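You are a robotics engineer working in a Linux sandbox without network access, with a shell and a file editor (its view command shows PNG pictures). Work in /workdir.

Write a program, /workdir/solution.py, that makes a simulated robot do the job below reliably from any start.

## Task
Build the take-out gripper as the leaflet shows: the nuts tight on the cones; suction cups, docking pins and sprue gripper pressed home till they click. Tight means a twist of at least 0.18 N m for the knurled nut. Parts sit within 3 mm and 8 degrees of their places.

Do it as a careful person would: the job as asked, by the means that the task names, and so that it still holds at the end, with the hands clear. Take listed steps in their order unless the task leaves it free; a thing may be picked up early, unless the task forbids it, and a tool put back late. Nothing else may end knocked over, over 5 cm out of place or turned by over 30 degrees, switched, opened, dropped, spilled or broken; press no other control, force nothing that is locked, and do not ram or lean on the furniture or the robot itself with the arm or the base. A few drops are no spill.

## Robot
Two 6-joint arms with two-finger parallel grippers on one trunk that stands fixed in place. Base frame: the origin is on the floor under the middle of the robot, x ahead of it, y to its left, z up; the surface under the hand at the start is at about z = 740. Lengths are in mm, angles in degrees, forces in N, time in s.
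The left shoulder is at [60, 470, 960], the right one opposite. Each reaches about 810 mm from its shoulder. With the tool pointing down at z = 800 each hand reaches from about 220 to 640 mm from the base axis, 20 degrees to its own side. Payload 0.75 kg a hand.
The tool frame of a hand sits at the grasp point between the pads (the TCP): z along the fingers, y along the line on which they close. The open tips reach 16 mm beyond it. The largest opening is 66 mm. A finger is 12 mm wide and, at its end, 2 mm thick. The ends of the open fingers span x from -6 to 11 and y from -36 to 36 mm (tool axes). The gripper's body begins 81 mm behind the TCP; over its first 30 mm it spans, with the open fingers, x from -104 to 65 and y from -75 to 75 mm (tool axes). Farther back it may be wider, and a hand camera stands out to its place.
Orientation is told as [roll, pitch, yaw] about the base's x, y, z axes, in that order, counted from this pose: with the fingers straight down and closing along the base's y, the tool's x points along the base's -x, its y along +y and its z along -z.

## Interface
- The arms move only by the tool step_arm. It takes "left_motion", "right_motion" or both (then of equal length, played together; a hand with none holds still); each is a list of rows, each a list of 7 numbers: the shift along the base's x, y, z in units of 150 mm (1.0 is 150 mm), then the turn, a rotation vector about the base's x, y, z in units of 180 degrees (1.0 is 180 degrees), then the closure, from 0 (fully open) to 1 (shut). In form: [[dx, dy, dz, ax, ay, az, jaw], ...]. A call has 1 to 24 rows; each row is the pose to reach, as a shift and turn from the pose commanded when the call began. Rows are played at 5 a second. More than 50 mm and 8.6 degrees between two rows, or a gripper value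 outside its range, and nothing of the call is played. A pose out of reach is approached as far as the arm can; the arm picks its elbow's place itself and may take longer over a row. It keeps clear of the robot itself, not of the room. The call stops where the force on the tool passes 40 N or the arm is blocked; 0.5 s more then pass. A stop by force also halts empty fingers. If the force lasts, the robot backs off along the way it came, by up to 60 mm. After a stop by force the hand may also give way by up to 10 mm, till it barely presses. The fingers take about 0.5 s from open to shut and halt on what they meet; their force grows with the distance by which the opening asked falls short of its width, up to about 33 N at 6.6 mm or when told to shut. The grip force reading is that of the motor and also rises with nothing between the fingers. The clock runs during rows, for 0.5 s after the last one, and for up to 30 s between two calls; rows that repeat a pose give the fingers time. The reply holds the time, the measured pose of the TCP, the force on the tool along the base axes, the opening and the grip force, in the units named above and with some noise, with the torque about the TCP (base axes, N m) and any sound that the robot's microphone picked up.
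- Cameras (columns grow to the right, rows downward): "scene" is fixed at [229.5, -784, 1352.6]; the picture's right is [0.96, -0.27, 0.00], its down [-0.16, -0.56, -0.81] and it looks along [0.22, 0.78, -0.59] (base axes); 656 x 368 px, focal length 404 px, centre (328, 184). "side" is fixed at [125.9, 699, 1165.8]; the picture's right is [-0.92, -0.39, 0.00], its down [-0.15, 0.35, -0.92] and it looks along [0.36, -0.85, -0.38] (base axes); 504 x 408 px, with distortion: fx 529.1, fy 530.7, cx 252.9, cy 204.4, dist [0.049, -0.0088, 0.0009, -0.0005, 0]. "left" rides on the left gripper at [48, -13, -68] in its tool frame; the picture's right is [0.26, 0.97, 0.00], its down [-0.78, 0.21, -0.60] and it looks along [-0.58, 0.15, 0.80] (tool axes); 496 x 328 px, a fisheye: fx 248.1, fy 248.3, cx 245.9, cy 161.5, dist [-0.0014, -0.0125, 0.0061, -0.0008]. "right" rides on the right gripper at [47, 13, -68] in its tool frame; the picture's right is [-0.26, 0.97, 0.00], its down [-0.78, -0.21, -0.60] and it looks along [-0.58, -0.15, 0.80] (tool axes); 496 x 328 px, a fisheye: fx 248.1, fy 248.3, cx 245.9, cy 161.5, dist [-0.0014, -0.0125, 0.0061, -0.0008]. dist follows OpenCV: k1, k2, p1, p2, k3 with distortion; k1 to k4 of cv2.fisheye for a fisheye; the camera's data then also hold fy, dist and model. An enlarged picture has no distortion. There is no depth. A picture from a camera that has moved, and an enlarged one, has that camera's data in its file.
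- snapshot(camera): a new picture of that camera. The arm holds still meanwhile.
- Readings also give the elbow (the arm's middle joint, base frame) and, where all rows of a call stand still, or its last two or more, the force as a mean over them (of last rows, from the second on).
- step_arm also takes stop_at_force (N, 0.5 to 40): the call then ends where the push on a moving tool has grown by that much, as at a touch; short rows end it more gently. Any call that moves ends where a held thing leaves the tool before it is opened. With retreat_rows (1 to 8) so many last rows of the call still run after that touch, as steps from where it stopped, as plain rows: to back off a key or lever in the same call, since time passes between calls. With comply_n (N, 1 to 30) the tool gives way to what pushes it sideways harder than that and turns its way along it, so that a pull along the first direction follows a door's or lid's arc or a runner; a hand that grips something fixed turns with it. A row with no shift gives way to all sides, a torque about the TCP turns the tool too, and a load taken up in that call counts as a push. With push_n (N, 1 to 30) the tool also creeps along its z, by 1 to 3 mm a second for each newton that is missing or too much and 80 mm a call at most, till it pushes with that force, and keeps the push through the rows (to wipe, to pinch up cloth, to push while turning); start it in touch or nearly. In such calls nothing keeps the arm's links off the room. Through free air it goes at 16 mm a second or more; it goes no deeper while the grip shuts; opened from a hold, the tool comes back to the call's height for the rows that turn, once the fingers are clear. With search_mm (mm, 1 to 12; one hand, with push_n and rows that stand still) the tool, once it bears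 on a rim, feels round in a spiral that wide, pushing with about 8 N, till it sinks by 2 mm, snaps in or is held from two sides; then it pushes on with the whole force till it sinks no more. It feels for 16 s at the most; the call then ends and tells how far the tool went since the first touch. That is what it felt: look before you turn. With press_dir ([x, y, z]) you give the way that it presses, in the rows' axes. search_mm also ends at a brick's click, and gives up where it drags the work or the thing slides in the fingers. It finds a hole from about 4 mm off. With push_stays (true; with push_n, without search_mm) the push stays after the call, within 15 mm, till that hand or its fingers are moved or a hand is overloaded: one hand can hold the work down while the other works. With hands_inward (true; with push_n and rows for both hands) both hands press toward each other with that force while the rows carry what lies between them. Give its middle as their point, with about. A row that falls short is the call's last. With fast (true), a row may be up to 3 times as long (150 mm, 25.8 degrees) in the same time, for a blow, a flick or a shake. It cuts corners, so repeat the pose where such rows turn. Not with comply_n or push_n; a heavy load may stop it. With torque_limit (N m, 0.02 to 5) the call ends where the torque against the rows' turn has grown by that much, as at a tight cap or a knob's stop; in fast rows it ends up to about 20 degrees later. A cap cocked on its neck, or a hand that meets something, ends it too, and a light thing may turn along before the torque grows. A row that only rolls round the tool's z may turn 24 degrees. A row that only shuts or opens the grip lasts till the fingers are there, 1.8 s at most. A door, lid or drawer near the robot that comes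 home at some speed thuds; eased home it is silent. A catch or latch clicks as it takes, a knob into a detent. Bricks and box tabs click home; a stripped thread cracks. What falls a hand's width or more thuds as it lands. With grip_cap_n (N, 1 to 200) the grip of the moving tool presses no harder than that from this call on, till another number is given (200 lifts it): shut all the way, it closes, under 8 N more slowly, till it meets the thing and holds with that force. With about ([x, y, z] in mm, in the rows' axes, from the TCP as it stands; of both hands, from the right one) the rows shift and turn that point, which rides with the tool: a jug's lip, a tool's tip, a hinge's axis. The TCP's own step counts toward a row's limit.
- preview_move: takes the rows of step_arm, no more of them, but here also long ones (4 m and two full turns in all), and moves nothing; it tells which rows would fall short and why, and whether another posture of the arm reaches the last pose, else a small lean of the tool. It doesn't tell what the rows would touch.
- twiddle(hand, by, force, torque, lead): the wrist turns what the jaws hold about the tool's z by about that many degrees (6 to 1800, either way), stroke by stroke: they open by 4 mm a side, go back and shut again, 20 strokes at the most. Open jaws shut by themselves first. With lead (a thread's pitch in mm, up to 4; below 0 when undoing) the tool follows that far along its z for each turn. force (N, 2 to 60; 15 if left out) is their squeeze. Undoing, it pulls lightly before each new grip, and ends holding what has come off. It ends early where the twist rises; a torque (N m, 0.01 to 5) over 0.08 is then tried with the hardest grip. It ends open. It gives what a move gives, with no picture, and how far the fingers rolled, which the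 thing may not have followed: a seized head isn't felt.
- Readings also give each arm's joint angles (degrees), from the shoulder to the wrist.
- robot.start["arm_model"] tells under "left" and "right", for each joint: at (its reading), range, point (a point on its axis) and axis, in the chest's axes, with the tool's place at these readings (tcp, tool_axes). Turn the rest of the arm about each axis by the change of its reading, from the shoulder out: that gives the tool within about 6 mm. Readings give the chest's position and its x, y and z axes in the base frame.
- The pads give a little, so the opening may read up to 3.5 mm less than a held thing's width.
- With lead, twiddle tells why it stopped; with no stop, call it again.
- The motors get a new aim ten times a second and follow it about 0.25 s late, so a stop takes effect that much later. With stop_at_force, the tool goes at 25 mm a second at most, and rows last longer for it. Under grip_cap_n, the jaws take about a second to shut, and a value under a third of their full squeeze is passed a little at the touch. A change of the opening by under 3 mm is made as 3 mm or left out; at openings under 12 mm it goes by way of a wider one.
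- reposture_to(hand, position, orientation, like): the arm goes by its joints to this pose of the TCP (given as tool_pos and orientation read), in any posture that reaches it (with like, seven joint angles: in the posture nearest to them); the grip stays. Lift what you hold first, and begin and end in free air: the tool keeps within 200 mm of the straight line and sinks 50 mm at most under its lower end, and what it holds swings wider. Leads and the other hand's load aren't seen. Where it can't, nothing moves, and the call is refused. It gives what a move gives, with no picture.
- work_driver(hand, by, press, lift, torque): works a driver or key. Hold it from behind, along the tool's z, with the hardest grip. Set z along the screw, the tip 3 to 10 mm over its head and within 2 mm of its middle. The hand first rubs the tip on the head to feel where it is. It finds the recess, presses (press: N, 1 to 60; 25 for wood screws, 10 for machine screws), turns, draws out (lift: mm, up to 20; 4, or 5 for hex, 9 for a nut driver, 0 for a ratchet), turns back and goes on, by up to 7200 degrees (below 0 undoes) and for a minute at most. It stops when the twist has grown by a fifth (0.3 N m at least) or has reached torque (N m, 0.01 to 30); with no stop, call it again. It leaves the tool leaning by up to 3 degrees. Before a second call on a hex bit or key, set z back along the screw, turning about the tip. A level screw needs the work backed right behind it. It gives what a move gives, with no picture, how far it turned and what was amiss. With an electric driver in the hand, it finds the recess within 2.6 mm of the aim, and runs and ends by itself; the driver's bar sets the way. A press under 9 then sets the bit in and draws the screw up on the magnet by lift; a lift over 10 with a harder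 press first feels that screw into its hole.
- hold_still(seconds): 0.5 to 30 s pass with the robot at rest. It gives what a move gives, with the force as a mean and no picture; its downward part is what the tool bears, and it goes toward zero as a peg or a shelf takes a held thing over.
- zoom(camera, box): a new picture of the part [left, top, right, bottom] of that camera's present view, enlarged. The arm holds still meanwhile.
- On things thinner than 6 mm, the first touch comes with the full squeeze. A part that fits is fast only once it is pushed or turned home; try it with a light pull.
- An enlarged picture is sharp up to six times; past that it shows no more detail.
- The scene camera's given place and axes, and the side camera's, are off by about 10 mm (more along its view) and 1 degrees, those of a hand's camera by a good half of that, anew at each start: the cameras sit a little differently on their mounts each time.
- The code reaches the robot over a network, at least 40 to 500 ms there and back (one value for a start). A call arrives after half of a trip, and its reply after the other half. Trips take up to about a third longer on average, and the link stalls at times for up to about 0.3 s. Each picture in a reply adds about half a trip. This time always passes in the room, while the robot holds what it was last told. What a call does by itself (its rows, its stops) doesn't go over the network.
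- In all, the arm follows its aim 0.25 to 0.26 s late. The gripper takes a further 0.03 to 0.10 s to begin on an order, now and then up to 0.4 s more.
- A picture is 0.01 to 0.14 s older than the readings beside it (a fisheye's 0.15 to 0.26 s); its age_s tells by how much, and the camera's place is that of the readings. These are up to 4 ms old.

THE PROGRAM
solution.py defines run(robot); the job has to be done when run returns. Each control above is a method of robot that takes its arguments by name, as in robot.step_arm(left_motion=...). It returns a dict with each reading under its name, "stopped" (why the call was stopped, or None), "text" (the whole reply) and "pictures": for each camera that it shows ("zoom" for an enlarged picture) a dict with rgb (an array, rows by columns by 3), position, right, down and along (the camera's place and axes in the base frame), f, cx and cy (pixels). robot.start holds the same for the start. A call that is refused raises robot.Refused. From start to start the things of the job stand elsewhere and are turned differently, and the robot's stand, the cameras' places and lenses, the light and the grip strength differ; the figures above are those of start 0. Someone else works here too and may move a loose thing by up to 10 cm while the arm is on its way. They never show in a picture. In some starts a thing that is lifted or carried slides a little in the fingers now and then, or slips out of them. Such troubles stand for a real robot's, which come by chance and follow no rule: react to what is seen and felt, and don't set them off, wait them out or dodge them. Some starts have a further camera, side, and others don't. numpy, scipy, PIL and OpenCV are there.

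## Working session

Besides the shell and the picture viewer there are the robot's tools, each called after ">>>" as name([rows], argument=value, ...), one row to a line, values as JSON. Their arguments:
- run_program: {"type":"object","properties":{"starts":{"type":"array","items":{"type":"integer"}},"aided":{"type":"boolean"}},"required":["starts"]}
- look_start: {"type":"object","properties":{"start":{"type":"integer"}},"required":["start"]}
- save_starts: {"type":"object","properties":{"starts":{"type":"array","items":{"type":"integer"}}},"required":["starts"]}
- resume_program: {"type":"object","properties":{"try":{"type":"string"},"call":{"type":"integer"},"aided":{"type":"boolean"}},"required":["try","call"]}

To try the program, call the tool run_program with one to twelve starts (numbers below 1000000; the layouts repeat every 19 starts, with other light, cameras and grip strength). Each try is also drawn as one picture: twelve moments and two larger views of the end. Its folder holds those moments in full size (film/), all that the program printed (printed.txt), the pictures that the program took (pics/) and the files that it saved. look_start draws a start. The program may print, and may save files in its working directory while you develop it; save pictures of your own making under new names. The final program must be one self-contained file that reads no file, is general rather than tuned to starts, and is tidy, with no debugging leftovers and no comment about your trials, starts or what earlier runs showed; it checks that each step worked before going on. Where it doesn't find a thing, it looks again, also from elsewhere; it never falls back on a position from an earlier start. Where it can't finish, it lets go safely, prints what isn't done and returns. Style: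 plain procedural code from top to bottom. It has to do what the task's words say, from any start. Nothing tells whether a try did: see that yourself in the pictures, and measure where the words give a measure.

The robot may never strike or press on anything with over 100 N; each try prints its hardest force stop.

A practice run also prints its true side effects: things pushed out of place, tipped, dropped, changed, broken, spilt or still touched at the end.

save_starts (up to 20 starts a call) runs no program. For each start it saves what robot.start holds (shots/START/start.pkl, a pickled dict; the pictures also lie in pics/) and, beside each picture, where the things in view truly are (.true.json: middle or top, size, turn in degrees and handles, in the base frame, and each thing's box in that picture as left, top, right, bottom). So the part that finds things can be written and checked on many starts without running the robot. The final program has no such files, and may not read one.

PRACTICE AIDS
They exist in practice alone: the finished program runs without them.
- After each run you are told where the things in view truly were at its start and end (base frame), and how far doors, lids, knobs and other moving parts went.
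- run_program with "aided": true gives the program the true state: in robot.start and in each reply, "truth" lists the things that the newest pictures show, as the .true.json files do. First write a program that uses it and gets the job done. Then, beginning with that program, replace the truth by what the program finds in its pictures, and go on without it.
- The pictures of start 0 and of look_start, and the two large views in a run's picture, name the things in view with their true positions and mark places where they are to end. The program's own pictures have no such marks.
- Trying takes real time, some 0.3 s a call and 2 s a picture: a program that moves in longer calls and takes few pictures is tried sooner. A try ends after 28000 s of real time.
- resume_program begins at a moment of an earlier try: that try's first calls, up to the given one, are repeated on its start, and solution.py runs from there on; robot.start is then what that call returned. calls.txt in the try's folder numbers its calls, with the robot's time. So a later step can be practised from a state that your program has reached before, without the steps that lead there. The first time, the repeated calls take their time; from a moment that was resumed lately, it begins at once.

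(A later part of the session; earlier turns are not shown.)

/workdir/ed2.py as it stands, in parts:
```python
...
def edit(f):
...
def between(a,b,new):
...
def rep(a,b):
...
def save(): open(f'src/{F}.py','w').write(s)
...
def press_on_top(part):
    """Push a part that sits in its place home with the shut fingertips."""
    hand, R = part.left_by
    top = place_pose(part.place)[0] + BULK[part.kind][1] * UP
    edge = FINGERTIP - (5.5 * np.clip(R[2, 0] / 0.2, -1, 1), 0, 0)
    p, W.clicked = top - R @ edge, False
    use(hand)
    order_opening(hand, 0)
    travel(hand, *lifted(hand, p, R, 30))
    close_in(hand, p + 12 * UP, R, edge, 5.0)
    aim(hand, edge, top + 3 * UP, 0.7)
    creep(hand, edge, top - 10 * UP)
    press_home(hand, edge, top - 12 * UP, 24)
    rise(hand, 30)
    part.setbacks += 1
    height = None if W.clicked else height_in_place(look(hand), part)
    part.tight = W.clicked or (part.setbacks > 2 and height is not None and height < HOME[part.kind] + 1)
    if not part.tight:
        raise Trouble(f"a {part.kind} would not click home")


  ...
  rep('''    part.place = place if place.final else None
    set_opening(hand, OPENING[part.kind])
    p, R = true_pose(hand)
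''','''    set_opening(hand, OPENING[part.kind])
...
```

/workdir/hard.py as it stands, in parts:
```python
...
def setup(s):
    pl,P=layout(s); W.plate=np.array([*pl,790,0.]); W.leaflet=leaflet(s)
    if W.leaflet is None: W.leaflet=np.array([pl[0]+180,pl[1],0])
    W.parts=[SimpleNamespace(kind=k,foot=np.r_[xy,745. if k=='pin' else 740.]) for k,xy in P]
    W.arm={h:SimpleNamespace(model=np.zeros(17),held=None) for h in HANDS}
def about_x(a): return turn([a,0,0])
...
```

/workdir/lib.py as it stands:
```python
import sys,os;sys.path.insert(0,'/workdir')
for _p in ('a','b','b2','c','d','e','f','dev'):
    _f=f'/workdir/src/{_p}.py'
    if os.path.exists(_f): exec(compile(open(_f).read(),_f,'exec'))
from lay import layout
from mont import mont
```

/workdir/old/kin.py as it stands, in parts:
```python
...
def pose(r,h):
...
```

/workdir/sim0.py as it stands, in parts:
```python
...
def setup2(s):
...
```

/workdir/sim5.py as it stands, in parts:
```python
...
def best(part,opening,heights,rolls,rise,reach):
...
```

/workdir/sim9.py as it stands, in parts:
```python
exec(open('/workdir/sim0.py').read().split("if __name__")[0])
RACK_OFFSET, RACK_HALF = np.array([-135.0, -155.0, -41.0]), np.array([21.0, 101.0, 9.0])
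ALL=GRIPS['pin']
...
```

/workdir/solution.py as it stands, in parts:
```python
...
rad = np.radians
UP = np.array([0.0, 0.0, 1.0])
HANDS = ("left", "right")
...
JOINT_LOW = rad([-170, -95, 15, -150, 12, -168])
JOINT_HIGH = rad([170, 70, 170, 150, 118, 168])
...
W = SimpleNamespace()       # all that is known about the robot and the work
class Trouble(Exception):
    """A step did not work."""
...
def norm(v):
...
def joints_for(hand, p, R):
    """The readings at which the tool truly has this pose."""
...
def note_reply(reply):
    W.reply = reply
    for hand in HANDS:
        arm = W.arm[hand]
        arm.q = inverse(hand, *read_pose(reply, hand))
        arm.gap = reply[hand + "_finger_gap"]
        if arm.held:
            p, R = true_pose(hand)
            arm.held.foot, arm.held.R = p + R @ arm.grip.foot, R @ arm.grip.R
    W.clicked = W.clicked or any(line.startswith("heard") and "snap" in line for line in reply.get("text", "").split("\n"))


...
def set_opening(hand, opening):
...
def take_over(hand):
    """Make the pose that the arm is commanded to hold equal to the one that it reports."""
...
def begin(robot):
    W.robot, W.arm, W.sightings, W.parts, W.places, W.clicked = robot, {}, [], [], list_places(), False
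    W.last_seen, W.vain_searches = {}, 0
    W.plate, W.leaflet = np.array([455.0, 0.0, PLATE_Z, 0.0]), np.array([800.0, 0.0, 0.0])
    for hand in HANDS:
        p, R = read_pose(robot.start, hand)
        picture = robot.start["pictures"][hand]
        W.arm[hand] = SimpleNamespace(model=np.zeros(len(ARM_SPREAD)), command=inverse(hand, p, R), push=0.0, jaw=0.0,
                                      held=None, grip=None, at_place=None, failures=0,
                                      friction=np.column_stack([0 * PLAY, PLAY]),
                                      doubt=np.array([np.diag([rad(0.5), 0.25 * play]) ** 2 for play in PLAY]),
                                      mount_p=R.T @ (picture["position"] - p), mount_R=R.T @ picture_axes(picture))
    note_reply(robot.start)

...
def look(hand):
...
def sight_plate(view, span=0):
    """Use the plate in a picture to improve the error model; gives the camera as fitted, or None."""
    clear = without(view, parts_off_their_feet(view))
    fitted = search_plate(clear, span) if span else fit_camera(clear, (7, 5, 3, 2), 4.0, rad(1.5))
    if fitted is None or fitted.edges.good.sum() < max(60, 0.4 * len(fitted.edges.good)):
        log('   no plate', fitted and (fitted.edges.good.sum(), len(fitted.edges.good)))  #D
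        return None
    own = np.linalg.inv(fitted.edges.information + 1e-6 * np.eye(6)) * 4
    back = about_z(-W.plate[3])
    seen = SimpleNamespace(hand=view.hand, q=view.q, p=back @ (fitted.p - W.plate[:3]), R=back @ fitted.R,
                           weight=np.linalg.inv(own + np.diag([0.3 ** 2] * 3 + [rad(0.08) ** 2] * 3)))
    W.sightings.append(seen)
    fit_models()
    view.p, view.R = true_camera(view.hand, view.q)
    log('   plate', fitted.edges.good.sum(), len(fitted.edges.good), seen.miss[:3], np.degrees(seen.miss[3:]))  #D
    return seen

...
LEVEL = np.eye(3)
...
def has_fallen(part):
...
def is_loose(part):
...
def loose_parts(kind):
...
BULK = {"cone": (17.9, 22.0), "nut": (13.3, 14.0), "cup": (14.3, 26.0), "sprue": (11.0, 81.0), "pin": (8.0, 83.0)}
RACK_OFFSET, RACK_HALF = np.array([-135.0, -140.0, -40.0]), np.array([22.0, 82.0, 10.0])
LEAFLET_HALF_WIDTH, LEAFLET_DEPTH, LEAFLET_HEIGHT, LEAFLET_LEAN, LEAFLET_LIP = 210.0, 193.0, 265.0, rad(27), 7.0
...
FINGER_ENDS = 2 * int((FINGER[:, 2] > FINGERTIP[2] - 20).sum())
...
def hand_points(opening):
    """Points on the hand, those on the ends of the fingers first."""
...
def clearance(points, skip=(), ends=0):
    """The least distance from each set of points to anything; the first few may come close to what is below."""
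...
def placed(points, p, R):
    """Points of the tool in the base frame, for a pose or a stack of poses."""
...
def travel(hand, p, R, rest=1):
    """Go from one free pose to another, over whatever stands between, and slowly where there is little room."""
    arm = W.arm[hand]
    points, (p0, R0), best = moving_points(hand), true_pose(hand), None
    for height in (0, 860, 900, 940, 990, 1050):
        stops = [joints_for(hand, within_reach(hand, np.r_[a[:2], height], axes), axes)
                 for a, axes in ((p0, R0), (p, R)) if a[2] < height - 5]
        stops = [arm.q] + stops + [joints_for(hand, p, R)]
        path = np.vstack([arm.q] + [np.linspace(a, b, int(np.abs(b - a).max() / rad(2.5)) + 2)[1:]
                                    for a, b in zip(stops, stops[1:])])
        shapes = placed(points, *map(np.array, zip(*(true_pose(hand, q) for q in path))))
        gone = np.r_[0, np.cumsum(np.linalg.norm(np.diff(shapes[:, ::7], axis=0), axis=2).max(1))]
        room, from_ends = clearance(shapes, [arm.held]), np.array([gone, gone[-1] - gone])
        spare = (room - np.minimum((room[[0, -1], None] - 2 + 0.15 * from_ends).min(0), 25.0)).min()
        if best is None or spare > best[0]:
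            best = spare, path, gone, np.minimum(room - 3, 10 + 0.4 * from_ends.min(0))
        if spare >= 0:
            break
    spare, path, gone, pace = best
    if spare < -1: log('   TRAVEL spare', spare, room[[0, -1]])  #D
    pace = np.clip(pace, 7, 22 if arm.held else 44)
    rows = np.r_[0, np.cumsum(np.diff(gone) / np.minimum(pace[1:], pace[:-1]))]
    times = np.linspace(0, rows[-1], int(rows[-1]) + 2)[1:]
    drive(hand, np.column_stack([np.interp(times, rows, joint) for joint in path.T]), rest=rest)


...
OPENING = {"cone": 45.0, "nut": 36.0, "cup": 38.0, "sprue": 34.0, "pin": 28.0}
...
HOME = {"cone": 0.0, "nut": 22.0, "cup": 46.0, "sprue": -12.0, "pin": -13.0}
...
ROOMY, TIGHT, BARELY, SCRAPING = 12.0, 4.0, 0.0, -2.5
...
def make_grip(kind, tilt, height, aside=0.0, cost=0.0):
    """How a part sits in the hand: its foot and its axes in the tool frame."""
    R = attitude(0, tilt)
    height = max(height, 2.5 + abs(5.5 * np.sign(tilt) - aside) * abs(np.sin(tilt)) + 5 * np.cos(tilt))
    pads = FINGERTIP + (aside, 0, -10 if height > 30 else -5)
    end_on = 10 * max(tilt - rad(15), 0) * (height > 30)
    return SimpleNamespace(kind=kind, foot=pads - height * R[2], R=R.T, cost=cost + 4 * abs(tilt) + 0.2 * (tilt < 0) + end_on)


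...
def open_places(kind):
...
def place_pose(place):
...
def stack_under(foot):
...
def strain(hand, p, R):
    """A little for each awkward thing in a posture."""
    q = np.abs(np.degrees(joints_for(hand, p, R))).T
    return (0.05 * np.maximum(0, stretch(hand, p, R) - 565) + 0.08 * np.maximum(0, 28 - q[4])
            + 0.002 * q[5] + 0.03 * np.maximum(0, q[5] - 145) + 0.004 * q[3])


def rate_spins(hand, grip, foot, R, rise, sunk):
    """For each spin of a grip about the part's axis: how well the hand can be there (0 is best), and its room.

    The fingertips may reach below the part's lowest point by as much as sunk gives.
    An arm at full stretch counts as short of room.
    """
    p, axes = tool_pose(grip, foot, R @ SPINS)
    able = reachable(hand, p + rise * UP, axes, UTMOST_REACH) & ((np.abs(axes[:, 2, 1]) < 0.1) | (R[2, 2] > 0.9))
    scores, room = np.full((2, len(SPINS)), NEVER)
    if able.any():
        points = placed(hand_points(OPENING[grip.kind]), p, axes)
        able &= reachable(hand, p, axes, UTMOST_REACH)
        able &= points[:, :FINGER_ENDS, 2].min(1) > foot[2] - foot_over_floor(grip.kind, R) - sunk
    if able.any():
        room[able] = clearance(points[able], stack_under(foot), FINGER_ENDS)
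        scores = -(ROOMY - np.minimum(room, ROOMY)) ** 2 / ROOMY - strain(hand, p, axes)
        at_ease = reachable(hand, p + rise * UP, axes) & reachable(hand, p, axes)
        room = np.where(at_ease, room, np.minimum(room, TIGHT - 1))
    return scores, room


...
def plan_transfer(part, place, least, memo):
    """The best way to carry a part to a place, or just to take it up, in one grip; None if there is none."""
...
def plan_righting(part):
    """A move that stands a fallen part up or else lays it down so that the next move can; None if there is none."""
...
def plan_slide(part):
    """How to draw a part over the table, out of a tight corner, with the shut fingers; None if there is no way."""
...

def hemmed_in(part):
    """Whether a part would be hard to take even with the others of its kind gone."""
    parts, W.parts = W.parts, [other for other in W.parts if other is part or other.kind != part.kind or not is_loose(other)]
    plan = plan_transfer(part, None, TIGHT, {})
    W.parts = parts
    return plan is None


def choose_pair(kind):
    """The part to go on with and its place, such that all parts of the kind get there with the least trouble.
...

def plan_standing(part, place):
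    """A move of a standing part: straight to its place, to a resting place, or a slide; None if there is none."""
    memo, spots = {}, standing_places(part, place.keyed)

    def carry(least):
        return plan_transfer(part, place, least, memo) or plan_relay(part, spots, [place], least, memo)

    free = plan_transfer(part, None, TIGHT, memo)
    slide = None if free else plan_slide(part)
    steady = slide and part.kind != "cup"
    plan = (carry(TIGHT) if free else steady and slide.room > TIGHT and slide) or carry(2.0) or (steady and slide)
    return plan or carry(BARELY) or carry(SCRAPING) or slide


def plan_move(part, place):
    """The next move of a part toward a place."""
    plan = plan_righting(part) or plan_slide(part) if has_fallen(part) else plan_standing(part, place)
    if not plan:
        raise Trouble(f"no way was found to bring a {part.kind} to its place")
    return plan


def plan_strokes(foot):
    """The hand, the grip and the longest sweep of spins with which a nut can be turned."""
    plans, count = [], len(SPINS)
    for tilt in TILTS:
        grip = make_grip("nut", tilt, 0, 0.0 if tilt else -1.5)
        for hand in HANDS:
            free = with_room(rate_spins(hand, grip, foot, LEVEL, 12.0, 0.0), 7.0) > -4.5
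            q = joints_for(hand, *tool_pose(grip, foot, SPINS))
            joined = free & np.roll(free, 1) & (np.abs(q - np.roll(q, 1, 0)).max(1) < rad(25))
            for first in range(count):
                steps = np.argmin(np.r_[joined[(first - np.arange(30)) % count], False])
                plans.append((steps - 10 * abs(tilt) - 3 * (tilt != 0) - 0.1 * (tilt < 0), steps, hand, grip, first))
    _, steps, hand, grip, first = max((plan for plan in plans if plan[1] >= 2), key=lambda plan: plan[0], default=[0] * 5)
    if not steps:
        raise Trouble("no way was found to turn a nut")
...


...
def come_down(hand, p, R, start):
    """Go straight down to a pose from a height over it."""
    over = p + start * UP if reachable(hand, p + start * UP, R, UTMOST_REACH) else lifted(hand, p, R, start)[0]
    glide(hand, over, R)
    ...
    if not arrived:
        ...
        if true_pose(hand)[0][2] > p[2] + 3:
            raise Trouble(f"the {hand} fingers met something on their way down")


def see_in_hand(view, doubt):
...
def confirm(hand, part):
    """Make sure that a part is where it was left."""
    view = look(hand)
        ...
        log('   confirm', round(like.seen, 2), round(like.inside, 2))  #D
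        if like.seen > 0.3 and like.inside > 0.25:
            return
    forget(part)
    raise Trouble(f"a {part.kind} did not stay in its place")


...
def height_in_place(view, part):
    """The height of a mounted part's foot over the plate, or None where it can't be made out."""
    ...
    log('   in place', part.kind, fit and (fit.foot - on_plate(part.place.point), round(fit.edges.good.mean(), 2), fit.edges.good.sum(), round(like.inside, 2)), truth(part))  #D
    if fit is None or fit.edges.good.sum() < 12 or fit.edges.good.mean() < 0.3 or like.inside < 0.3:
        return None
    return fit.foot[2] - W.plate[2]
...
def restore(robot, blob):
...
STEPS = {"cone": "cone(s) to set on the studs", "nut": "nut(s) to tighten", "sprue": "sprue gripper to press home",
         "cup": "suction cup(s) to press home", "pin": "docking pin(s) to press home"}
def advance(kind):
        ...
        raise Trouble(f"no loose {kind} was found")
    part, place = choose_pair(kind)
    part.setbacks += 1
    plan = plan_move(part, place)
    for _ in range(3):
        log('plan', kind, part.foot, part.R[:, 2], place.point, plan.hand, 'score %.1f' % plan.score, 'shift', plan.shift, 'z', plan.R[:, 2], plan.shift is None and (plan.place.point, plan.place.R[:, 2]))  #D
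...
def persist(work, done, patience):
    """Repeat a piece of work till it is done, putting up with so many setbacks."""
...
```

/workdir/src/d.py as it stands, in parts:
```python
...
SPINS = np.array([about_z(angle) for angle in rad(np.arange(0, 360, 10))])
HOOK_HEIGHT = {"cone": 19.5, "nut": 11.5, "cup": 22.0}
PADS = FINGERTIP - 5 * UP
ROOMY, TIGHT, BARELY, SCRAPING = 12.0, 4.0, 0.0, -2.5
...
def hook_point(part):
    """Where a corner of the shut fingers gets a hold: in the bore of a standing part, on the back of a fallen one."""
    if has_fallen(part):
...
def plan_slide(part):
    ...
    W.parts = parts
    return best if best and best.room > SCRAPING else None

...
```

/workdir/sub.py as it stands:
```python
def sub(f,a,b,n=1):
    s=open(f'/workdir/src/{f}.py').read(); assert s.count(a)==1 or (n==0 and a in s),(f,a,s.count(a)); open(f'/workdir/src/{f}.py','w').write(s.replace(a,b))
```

```bash
cd /workdir; mkdir -p old/src_v6; cp src/*.py old/src_v6/; cat > ed13.py <<'EOF'
from ed2 import *
edit('a')
rep('W.last_seen, W.vain_searches = {}, 0','W.last_seen, W.vain_searches, W.balks = {}, 0, []')
save()
edit('b')
rep('''    if fitted is None or fitted.edges.good.sum() < max(60, 0.4 * len(fitted.edges.good)):
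''','''    if fitted is None or fitted.edges.good.sum() < np.interp(len(fitted.edges.good), (50, 75, 150, 500), (42, 60, 60, 200)):
''')
save()
edit('c')
rep('np.array([-135.0, -140.0, -40.0]), np.array([22.0, 82.0, 10.0])','np.array([-135.0, -155.0, -41.0]), np.array([21.0, 101.0, 9.0])')
rep('''        stops = [arm.q] + stops + [joints_for(hand, p, R)]
''','''        stops = [arm.q] + [np.clip(q, JOINT_LOW, JOINT_HIGH) for q in stops] + [joints_for(hand, p, R)]
''')
save()
edit('d')
rep('end_on = 10 * max(tilt - rad(15), 0) * (height > 30)','end_on = 15 * max(-tilt - rad(12), 0) * (height > 30)       # the camera would look along the rod')
rep('''+ 0.08 * np.maximum(0, 28 - q[4])
''','''+ 0.08 * np.maximum(0, np.abs(q[4] - 66) - 38)
''')
rep('''        scores = -(ROOMY''','''        for spot, pose in W.balks:
            alike = (np.abs(axes[:, :, 1] @ pose[:, 1]) > np.cos(rad(22))) & (axes[:, :, 2] @ pose[:, 2] > np.cos(rad(14)))
            room -= 5 * (alike & (np.linalg.norm(p - spot, axis=1) < 20) & able)
        scores = -(ROOMY''')
rep('''    An arm at full stretch counts as short of room.
''','''    An arm at full stretch counts as short of room, and so does a pose like one that was found blocked.
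''')
rep('''        room[able] = clearance(points[able], stack_under(foot), FINGER_ENDS)
''','''        room[able] = np.minimum(clearance(points[able], stack_under(foot), FINGER_ENDS), ROOMY)
''')
rep('(ROOMY - np.minimum(room, ROOMY)) ** 2 / ROOMY','(ROOMY - room) ** 2 / ROOMY')
between('def hemmed_in(','def plan_standing(','''def outlook(part):
    """How well a part could be taken if it were left till the others of its kind are mounted."""
    mounted = [SimpleNamespace(kind=part.kind, foot=place_pose(place)[0], R=LEVEL) for place in open_places(part.kind)]
    others = [other for other in W.parts if other is part or other.kind != part.kind or not is_loose(other)]
    parts, W.parts = W.parts, others + mounted
    plan = plan_transfer(part, None, TIGHT, {})
    W.parts = parts
    return plan.score if plan else -35.0


def pair_up(kind):
    """Pairs of a loose part and its place, such that all get there with the least trouble.

    A part that is hemmed in goes first, since each mounted part leaves less room.
    """
    parts, places, memo = loose_parts(kind), open_places(kind), {}
    plans = [[not has_fallen(part) and plan_transfer(part, place, TIGHT, memo) for place in places] for part in parts]
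    scores = np.array([[plan.score if plan else -25 for plan in row] for row in plans])
    delays = [2 * outlook(part) + 4 * part.setbacks for part in parts]
    pairs = sorted(zip(*linear_sum_assignment(scores, maximize=True)), key=lambda pair: delays[pair[0]] - scores[pair])
    return [(parts[i], places[j]) for i, j in pairs]


''')
between('def plan_move(','def plan_strokes(','''def plan_move(pairs):
    """The next move for the first pair of a part and its place for which there is one, and that pair."""
    for part, place in pairs:
        plan = plan_righting(part) or plan_slide(part) if has_fallen(part) else plan_standing(part, place)
        if plan:
            return plan, (part, place)
    raise Trouble(f"no way was found to bring a {pairs[0][0].kind} to its place")


''')
save()
edit('e')
rep('''    over = p + start * UP if''','''    W.balks.append((p, R))
    over = p + start * UP if''')
rep('''            raise Trouble(f"the {hand} fingers met something on their way down")
''','''            raise Trouble(f"the {hand} fingers met something on their way down")
    W.balks.pop()
''')
rep('''    """Go straight down to a pose from a height over it."""''','''    """Go straight down to a pose from a height over it; a pose that turns out to be blocked is remembered."""''')
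rep('''        set_opening(hand, OPENING[part.kind])
        raise Trouble(f"the fingers did not shut on the {part.kind}")''','''        W.balks.append((plan.p, plan.R))
        set_opening(hand, OPENING[part.kind])
        raise Trouble(f"the fingers did not shut on the {part.kind}")''')
rep('''    height = None if W.clicked else height_in_place(look(hand), part)
    part.tight = W.clicked or (part.setbacks > 2 and height is not None and height < HOME[part.kind] + 1)
''','''    height = height_in_place(confirm(hand, part), part)
    part.tight = W.clicked or (part.setbacks > 2 and height is not None and height < HOME[part.kind] + 1)
''')
rep('''    """Make sure that a part is where it was left."""''','''    """Make sure that a part is where it was left; gives the view that shows it."""''')
rep('''        if like.seen > 0.3 and like.inside > 0.25:
            return
''','''        if like.seen > 0.3 and like.inside > 0.42:
            return view
''')
rep('like.inside < 0.3:\n        return None','like.inside < 0.42:\n        return None')
save()
edit('f')
rep('''    part, place = choose_pair(kind)
    part.setbacks += 1
    plan = plan_move(part, place)
''','''    plan, (part, place) = plan_move(pair_up(kind))
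    part.setbacks += 1
''')
rep('''        plan = plan_move(part, place)
        if plan.hand''','''        plan = plan_move([(part, place)])[0]
        if plan.hand''')
rep('''        for hand in HANDS:
            take_over(hand)
        persist(survey, lambda: W.parts, 2)
''','''        if 'BLOB' in globals(): restore(robot, BLOB); W.balks = []  #D
        else:  #D
          for hand in HANDS: take_over(hand)  #D
        for hand in HANDS:  #F
            take_over(hand)  #F
        persist(survey, lambda: W.parts, 2)
''')
save()
EOF
python3 ed13.py
cat > build.py <<'EOF'
import sys,zlib,base64,re
parts=[a for a in sys.argv[1:] if not a.endswith('.pkl')]
s=''.join(open(f'/workdir/src/{p}.py').read() for p in parts)
drop='#F' if 'dev' in parts else '#D'
s=''.join(re.sub(r'  #F$','',l) for l in s.splitlines(True) if not l.rstrip().endswith(drop))
for a in sys.argv[1:]:
    if a.endswith('.pkl'): s+='\nBLOB=%r\n'%base64.b64encode(zlib.compress(open(a,'rb').read()))
open('/workdir/solution.py','w').write(s)
EOF
grep -h -B1 -A0 "confirm" runs/022_*/log.txt | grep -A1 "in place nut" | grep confirm | awk '{print $NF}' | sort -n | head -8 | tr '\n' ' '; grep -h "in place nut" runs/022_*/log.txt | sed -E 's/.*\(([0-9.]+)\)\) \(.TRUE.*/\1/' | sort -n | head -30 | cut -c1-100| tr '\n' ' '
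sed -i 's/^    W.arm={h:SimpleNamespace(model=np.zeros(17),held=None) for h in HANDS}/&; W.balks=[]/' hard.py
cat > sim2.py <<'EOF'
exec(open('/workdir/sim0.py').read().split("if __name__")[0])
def job(s):
    setup2(s); out=[]; t0=time.time()
    for p in W.parts: p.setbacks=0
    for kind in STEPS:
      out.append('\n    '+kind)
      while open_places(kind):
        try: m,(a,b)=plan_move(pair_up(kind))
        except Trouble:
            a=loose_parts(kind)[0]; out.append(f'FAIL {(a.foot-W.plate[:3])[:2].round()}'); a.place=open_places(kind)[0]; a.foot,a.R=place_pose(a.place); continue
        R=m.R; rel=(a.foot-W.plate[:3])[:2].round()
        if m.shift is not None:
            out.append(f'[slide {rel} {m.hand[0]} room {m.room:.1f} by {m.shift[:2].round()}]'); a.foot=a.foot+m.shift; continue
        r=clearance(placed(hand_points(OPENING[kind]),m.p,m.R),[a],FINGER_ENDS)
        if m.place.final: a.place=m.place
        out.append(('' if m.place.final else 'relay')+f'({m.hand[0]} r{min(r,20):.0f} t{-np.degrees(np.arcsin(R[2,0])):.0f} s{m.score:.0f}'+(f' {rel})' if r<6 else ')'))
        a.foot,a.R=place_pose(m.place)
    return ' '.join([str(s),str(W.plate[:2]),'%.0fs'%(time.time()-t0)]+out)
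if __name__=='__main__':
    from multiprocessing import Pool
    with Pool(2) as P:
        for l in P.map(job,[int(a) for a in sys.argv[1:]] or range(19),1): print(l)
EOF
python3 sim2.py
```

```text
0.72 0.73 0.73 0.74 0.74 0.75 0.75 0.76 0.61 0.63 0.64 0.64 0.64 0.65 0.65 0.65 0.65 0.65 0.65 0.65 0.66 0.66 0.66 0.66 0.66 0.66 0.66 0.66 0.66 0.66 0.66 0.67 0.67 0.67 0.67 0.67 0.67 0.67 0 [455. -60.] 17s 
    cone [slide [89. 39.] r room 4.4 by [ 40. -69.]] (r r12 t-33 s-4) (l r14 t15 s-1) (r r12 t0 s-0) (r r12 t0 s-1) 
    nut (r r12 t0 s-0) (l r20 t8 s-1) (r r17 t15 s-2) (l r20 t27 s-2) 
    sprue (r r11 t0 s-1) 
    cup (r r11 t0 s-1) (r r20 t8 s-1) (r r20 t8 s-1) (r r19 t21 s-2) 
    pin (r r17 t0 s-0) (r r20 t21 s-2)
1 [405. 140.] 21s 
    cone (l r8 t21 s-3) (l r14 t15 s-2) (l r13 t-8 s-1) (l r17 t0 s-0) 
    nut (l r11 t0 s-0) (l r20 t0 s-0) (l r20 t0 s-0) (l r20 t0 s-0) 
    sprue (r r20 t39 s-4) 
    cup (l r8 t15 s-5) (l r10 t27 s-3) (r r13 t21 s-2) (l r20 t15 s-1) 
    pin (l r14 t0 s-0) (l r14 t0 s-0)
2 [405. 140.] 14s 
    cone (l r14 t0 s-1) (l r16 t0 s-0) (l r20 t0 s-0) (l r20 t0 s-0) 
    nut (l r13 t0 s-1) (l r20 t0 s-1) (l r20 t0 s-0) (l r17 t0 s-0) 
    sprue (l r20 t33 s-4) 
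    cup (l r7 t0 s-7) (l r11 t0 s-0) (l r20 t21 s-2) (r r20 t21 s-2) 
    pin (l r14 t0 s-0) (l r14 t0 s-0)
3 [505. -60.] 17s 
    cone [slide [109. 123.] l room 13.3 by [-8. 29.]] (r r7 t33 s-5) (l r20 t21 s-1) (l r16 t39 s-3) (l r16 t-39 s-4) 
    nut (r r11 t27 s-2) (r r20 t0 s-0) (l r20 t21 s-1) (l r16 t39 s-3) 
    sprue (r r20 t15 s-1) 
    cup (r r10 t15 s-6) (r r20 t0 s-0) (r r14 t15 s-1) (r r12 t33 s-3) 
    pin (r r12 t0 s-0) (l r20 t33 s-3)
4 [455. -60.] 16s 
    cone (l r20 t27 s-2) (l r20 t8 s-1) (r r16 t15 s-1) (l r18 t33 s-3) 
    nut [slide [116.  64.] l room 13.0 by [15. 26.]] (l r12 t45 s-5) (l r11 t27 s-2) (r r13 t0 s-1) (l r20 t8 s-1) 
    sprue (r r20 t0 s-1) 
    cup (r r17 t0 s-0) (r r20 t8 s-1) (r r20 t0 s-1) (r r14 t21 s-2) 
    pin (r r17 t0 s-0) (r r20 t21 s-2)
5 [455. -10.] 11s 
    cone (l r20 t0 s-0) (r r13 t8 s-1) (l r20 t15 s-1) (l r20 t21 s-2) 
    nut (l r11 t21 s-3) (l r12 t0 s-0) (l r20 t15 s-1) (r r20 t15 s-1) 
    sprue (r r20 t15 s-4) 
    cup (r r11 t-14 s-10) (r r20 t0 s-0) (r r20 t15 s-1) (r r15 t33 s-3) 
    pin (r r17 t0 s-0) (l r20 t15 s-1)
6 [ 355. -110.] 9s 
    cone (l r10 t21 s-2) (r r13 t0 s-0) (r r13 t0 s-0) (l r20 t8 s-1) 
    nut (r r8 t21 s-3) (l r18 t33 s-3) (l r20 t8 s-1) (l r20 t21 s-2) 
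    sprue (r r13 t0 s-0) 
    cup (r r5 t0 s-4 [ -82. -118.]) (l r9 t21 s-2) (r r20 t0 s-0) (r r20 t0 s-0) 
    pin (r r10 t0 s-1) (r r10 t0 s-1)
7 [555.  90.] 55s 
    cone [slide [88. 49.] l room 0.2 by [26. 97.]] (l r20 t27 s-2) (l r13 t-39 s-4) (l r12 t0 s-0) (l r13 t21 s-2) 
    nut (l r20 t0 s-0) (l r20 t15 s-1) (l r13 t21 s-2) (l r18 t33 s-3) 
    sprue relay(r r11 t39 s-13) (l r20 t39 s-10) 
    cup (r r20 t33 s-3) (r r9 t-43 s-13) relay(r r15 t27 s-3) (l r19 t0 s-1) relay(r r20 t33 s-5) (l r20 t21 s-2) 
    pin (l r20 t8 s-1) (r r20 t33 s-3)
8 [ 455. -110.] 20s 
    cone [slide [92. 71.] r room 7.4 by [ 30. -52.]] (r r10 t-15 s-4) (l r13 t21 s-2) (l r16 t39 s-3) (l r13 t45 s-10) 
    nut (r r10 t15 s-2) (r r16 t0 s-0) (l r20 t21 s-2) (l r16 t39 s-3) 
    sprue (r r5 t21 s-6 [-82.   8.]) 
    cup (r r12 t15 s-1) (r r14 t0 s-0) (r r20 t0 s-0) (r r15 t0 s-0) 
    pin (r r12 t0 s-0) (r r20 t8 s-2)
9 [505. -60.] 17s 
    cone (l r20 t21 s-2) (l r16 t39 s-3) (l r16 t-39 s-4) (r r8 t-21 s-5) 
    nut [slide [ 92. -49.] r room 2.5 by [ 30. -52.]] (r r10 t-15 s-4) (l r16 t39 s-3) (l r20 t21 s-2) (l r16 t39 s-3) 
    sprue (r r20 t15 s-1) 
    cup (r r9 t33 s-4) (r r20 t0 s-0) (r r12 t15 s-1) (r r19 t15 s-1) 
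    pin (r r12 t0 s-0) (l r20 t33 s-3)
10 [355. -10.] 25s 
    cone (l r14 t0 s-0) (l r20 t0 s-0) (l r20 t8 s-1) (l r20 t15 s-2) 
    nut [slide [-151.  -26.] r room 5.6 by [43. 12.]] (r r9 t-15 s-3) (l r14 t0 s-1) (r r11 t-8 s-1) (l r15 t0 s-0) 
    sprue (r r10 t27 s-3) 
    cup (r r12 t-15 s-2) (r r12 t0 s-0) (r r20 t0 s-0) (r r18 t0 s-1) 
    pin (r r10 t0 s-1) (l r10 t0 s-1)
11 [505. -10.] 16s 
    cone (l r20 t8 s-1) (l r19 t27 s-2) (l r20 t27 s-2) relay(l r20 t0 s-2) (r r20 t21 s-2) 
    nut [slide [103.  45.] l room 0.5 by [21. 77.]] (l r11 t33 s-4) (r r16 t8 s-1) (l r20 t8 s-1) (r r20 t21 s-2) 
    sprue (r r20 t21 s-2) 
    cup (r r12 t27 s-2) (r r20 t8 s-1) (r r20 t39 s-4) (r r20 t21 s-2) 
    pin (r r17 t0 s-1) (l r20 t21 s-2)
12 [405. -60.] 18s 
    cone (r r13 t-15 s-2) (l r20 t21 s-2) (l r20 t0 s-1) (l r20 t15 s-1) 
    nut [slide [-177. -146.] r room 5.4 by [  -0. -125.]] (r r16 t-27 s-2) (r r11 t0 s-0) (l r16 t0 s-1) (l r20 t15 s-1) 
    sprue (r r20 t0 s-0) 
    cup (r r10 t-15 s-2) (r r20 t0 s-0) (r r20 t0 s-0) (r r12 t0 s-0) 
    pin (r r17 t0 s-0) (r r15 t15 s-1)
13 [ 455. -110.] 7s 
    cone (r r10 t0 s-0) (r r20 t0 s-0) (l r20 t21 s-2) (r r13 t15 s-2) 
    nut (r r9 t0 s-1) (l r20 t21 s-2) (l r16 t39 s-3) (l r16 t39 s-4) 
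    sprue (r r14 t0 s-0) 
    cup (r r12 t8 s-1) (r r15 t0 s-0) (r r20 t0 s-0) (r r20 t0 s-0) 
    pin (r r12 t0 s-0) (r r20 t8 s-2)
14 [455.  40.] 13s 
    cone [slide [128. -60.] r room 13.7 by [ 15. -26.]] (r r10 t39 s-4) (l r14 t15 s-1) (l r11 t8 s-1) (l r20 t0 s-0) 
    nut (l r16 t33 s-3) (r r11 t8 s-1) (l r20 t0 s-0) (l r20 t8 s-1) 
    sprue (l r11 t8 s-1) 
    cup (r r20 t8 s-1) (r r20 t27 s-2) (r r20 t21 s-2) (r r20 t39 s-4) 
    pin (r r17 t0 s-1) (l r20 t0 s-1)
15 [555. -10.] 30s 
    cone (l r13 t39 s-3) (l r20 t15 s-2) (l r15 t-39 s-4) relay(l r11 t0 s-6) (r r10 t-45 s-6) 
    nut (r r20 t15 s-1) (l r20 t15 s-2) (r r11 t33 s-3) (l r16 t39 s-3) 
    sprue (r r11 t27 s-3) 
    cup (r r6 t44 s-13 [  70. -133.]) (r r9 t15 s-2) (r r20 t33 s-3) (r r20 t33 s-3) 
    pin (r r20 t15 s-1) (l r20 t27 s-2)
16 [505.  40.] 18s 
    cone (l r7 t-15 s-5) (l r20 t0 s-0) (l r13 t15 s-1) (l r18 t-33 s-3) 
    nut (l r20 t0 s-0) (l r20 t15 s-1) (l r20 t15 s-2) (r r18 t33 s-2) 
    sprue (r r20 t33 s-3) 
    cup [slide [ 99. -33.] r room -1.3 by [ 40. -69.]] (r r7 t-45 s-9) (r r20 t15 s-1) (r r13 t33 s-3) (r r18 t39 s-3) 
    pin (l r20 t8 s-1) (r r20 t8 s-1)
17 [405. -10.] 20s 
    cone (r r13 t15 s-1) (l r20 t0 s-0) (l r20 t8 s-1) (l r20 t8 s-1) 
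    nut [slide [107.   0.] l room 12.7 by [32. 32.]] (l r8 t21 s-4) (l r10 t15 s-1) (l r20 t0 s-0) (l r20 t8 s-1) 
    sprue (l r3 t21 s-11 [-20. 131.]) 
    cup (r r12 t-8 s-2) (r r11 t8 s-1) (r r20 t0 s-0) (r r12 t21 s-2) 
    pin (r r14 t0 s-0) (l r11 t8 s-1)
18 [505.  40.] 14s 
    cone (l r6 t15 s-4) (l r13 t0 s-0) (l r12 t15 s-2) (r r18 t33 s-3) 
    nut (l r20 t0 s-0) (l r16 t15 s-1) (l r20 t15 s-2) (l r18 t33 s-3) 
    sprue (r r17 t33 s-3) 
    cup (r r16 t39 s-3) (r r20 t15 s-1) (r r14 t33 s-3) (r r15 t-45 s-6) 
    pin (l r20 t8 s-1) (r r20 t8 s-1)
```

```bash
cd /workdir; grep -E " push [0-9]+ (6[0-9]|7[0-9])\." runs/0*/log.txt | sed -E 's/ +/ /g' | cut -c1-110 | head -30; grep -l "plan cup.*shift \[" runs/0*/log.txt; ls runs/021_start16/pics | head
```

```text
runs/013_start15/log.txt:1212 1988 push 5 60.7 err [ 0.3 -0.3 14.3] F [ 1.1 1.2 -0.7] Tz 0.03 gap 21.3
runs/015_start47/log.txt: 183 277 push 4 74.3 err None F [-4.9 -4.1 12.4] Tz -0.05 gap 0.0
runs/015_start47/log.txt: 184 278 push 8 74.0 err None F [-3.4 -3.3 16.4] Tz 0.0 gap 0.0
runs/015_start47/log.txt: 185 280 push 12 73.9 err None F [-3.8 -2.4 21. ] Tz -0.03 gap 0.0
runs/015_start47/log.txt: 280 396 push 4 73.1 err None F [-4. -5.2 10.5] Tz -0.05 gap 0.0
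runs/015_start47/log.txt: 281 397 push 8 72.8 err None F [-3.1 -5.1 15.3] Tz -0.01 gap 0.0
runs/015_start47/log.txt: 338 471 push 4 75.3 err None F [-0.5 -0.4 11.1] Tz -0.02 gap 0.0
runs/015_start47/log.txt: 339 472 push 8 75.0 err None F [-1.5 -1.9 14.8] Tz 0.01 gap 0.0
runs/015_start47/log.txt: 340 474 push 12 74.9 err None F [-3.9 -2.8 17. ] Tz 0.02 gap 0.0
runs/015_start47/log.txt: 341 475 push 16 74.6 err None F [-3.8 -3.2 23.3] Tz 0.04 gap 0.0
runs/015_start47/log.txt: 342 477 push 20 74.3 err None F [-5.1 -5.9 27.2] Tz -0.02 gap 0.0
runs/017_start59/log.txt:1081 1780 push 4 71.6 [-1.3 0.9] err None F [ 4.8 -3.9 13.6] Tz -0.07 gap 0.0
runs/017_start59/log.txt:1082 1781 push 8 71.5 [-0.6 0.2] err None F [ 0.9 -2. 17.6] Tz -0.01 gap 0.0
runs/017_start69/log.txt: 967 1881 push 4 71.5 [ 0.2 -1.4] err None F [-2.3 -3.9 9.2] Tz 0.03 gap 0.0
runs/017_start69/log.txt: 968 1882 push 8 71.4 [ 0.2 -1.4] err None F [ 1.9 -0.1 17.5] Tz -0.03 gap 0.0
runs/017_start69/log.txt: 969 1884 push 12 71.6 [-0.4 0.3] err None F [-2.7 -3.2 20.9] Tz 0.0 gap 0.0
runs/022_start100/log.txt:1131 1934 push 4 72.8 [-1.2 -1.2] err None F [-4.5 -3.3 9.4] Tz 0.03 gap 0.0
runs/022_start100/log.txt:1132 1936 push 8 71.6 [-0.9 -1. ] err None F [-1.6 -0.8 13.6] Tz 0.03 gap 0.0
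runs/022_start102/log.txt:1550 2517 push 4 74.0 [-0.5 -1.7] err None F [-7.2 5.2 -0.9] Tz -0.03 gap 0.0
runs/022_start102/log.txt:1551 2518 push 8 71.8 [-2.2 -1. ] err None F [ 1. -0.6 10. ] Tz -0.07 gap 0.0
runs/022_start102/log.txt:1552 2520 push 12 71.6 [-3. -1.2] err None F [-1.8 0.5 12.8] Tz 0.04 gap 0.0
runs/022_start102/log.txt:1553 2521 push 16 71.6 [-0.7 -1.2] err None F [-3.1 0.7 17.7] Tz 0.04 gap 0.0
runs/022_start106/log.txt:1001 1851 push 8 71.9 [2.3 3. ] err None F [-4.1 -4.8 3.3] Tz -0.03 gap 0.0
runs/022_start106/log.txt:1002 1852 push 12 71.8 [1.1 2. ] err None F [ -8.5 -10.6 16.9] Tz -0.05 gap 0.0
runs/022_start108/log.txt: 993 1708 push 4 71.1 [-1.3 -1.7] err None F [ 1.4 2.4 10.5] Tz 0.01 gap 0.0
runs/022_start108/log.txt: 994 1709 push 8 71.3 [-0.3 -0.9] err None F [-3.1 -2.4 12.6] Tz -0.01 gap 0.0
runs/022_start108/log.txt: 995 1710 push 12 71.2 [-0.4 0.3] err None F [-0.3 0.2 17.6] Tz 0.01 gap 0.0
runs/022_start109/log.txt:1065 1811 push 4 71.2 [-0.6 -1.9] err None F [ 1.2 1.6 13.7] Tz 0.05 gap 0.0
runs/022_start109/log.txt:1066 1812 push 8 71.1 [ 0.7 -1. ] err None F [ 0.3 0.8 18.1] Tz 0.0 gap 0.0
runs/022_start95/log.txt:1139 1841 push 4 71.7 [-0.3 -1.3] err None F [-1.1 0.2 9. ] Tz 0.05 gap 0.0
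runs/013_start2/log.txt
runs/013_start5/log.txt
runs/018_start35/log.txt
runs/019_start80/log.txt
000_left.json
000_left.png
000_right.json
000_right.png
000_scene.json
000_scene.png
000_side.json
000_side.png
```

```bash
cd /workdir; python3 - <<'EOF'
from ed2 import *
edit('d')
rep('return best if best and best.room > SCRAPING else None','return best if best and best.room > 2 * SCRAPING else None')
rep('"cup": 22.0}','"cup": 24.0}')
rep('"""Where a corner of the shut fingers gets a hold: in the bore of a standing part, on the back of a fallen one."""','"""Where a corner of the shut fingers gets a hold: in the mouth of a standing part, on the back of a fallen one."""')
save()
EOF
python3 build.py a b b2 c d e dev f; python3 -c "import solution"
```

```text
(no output)
```

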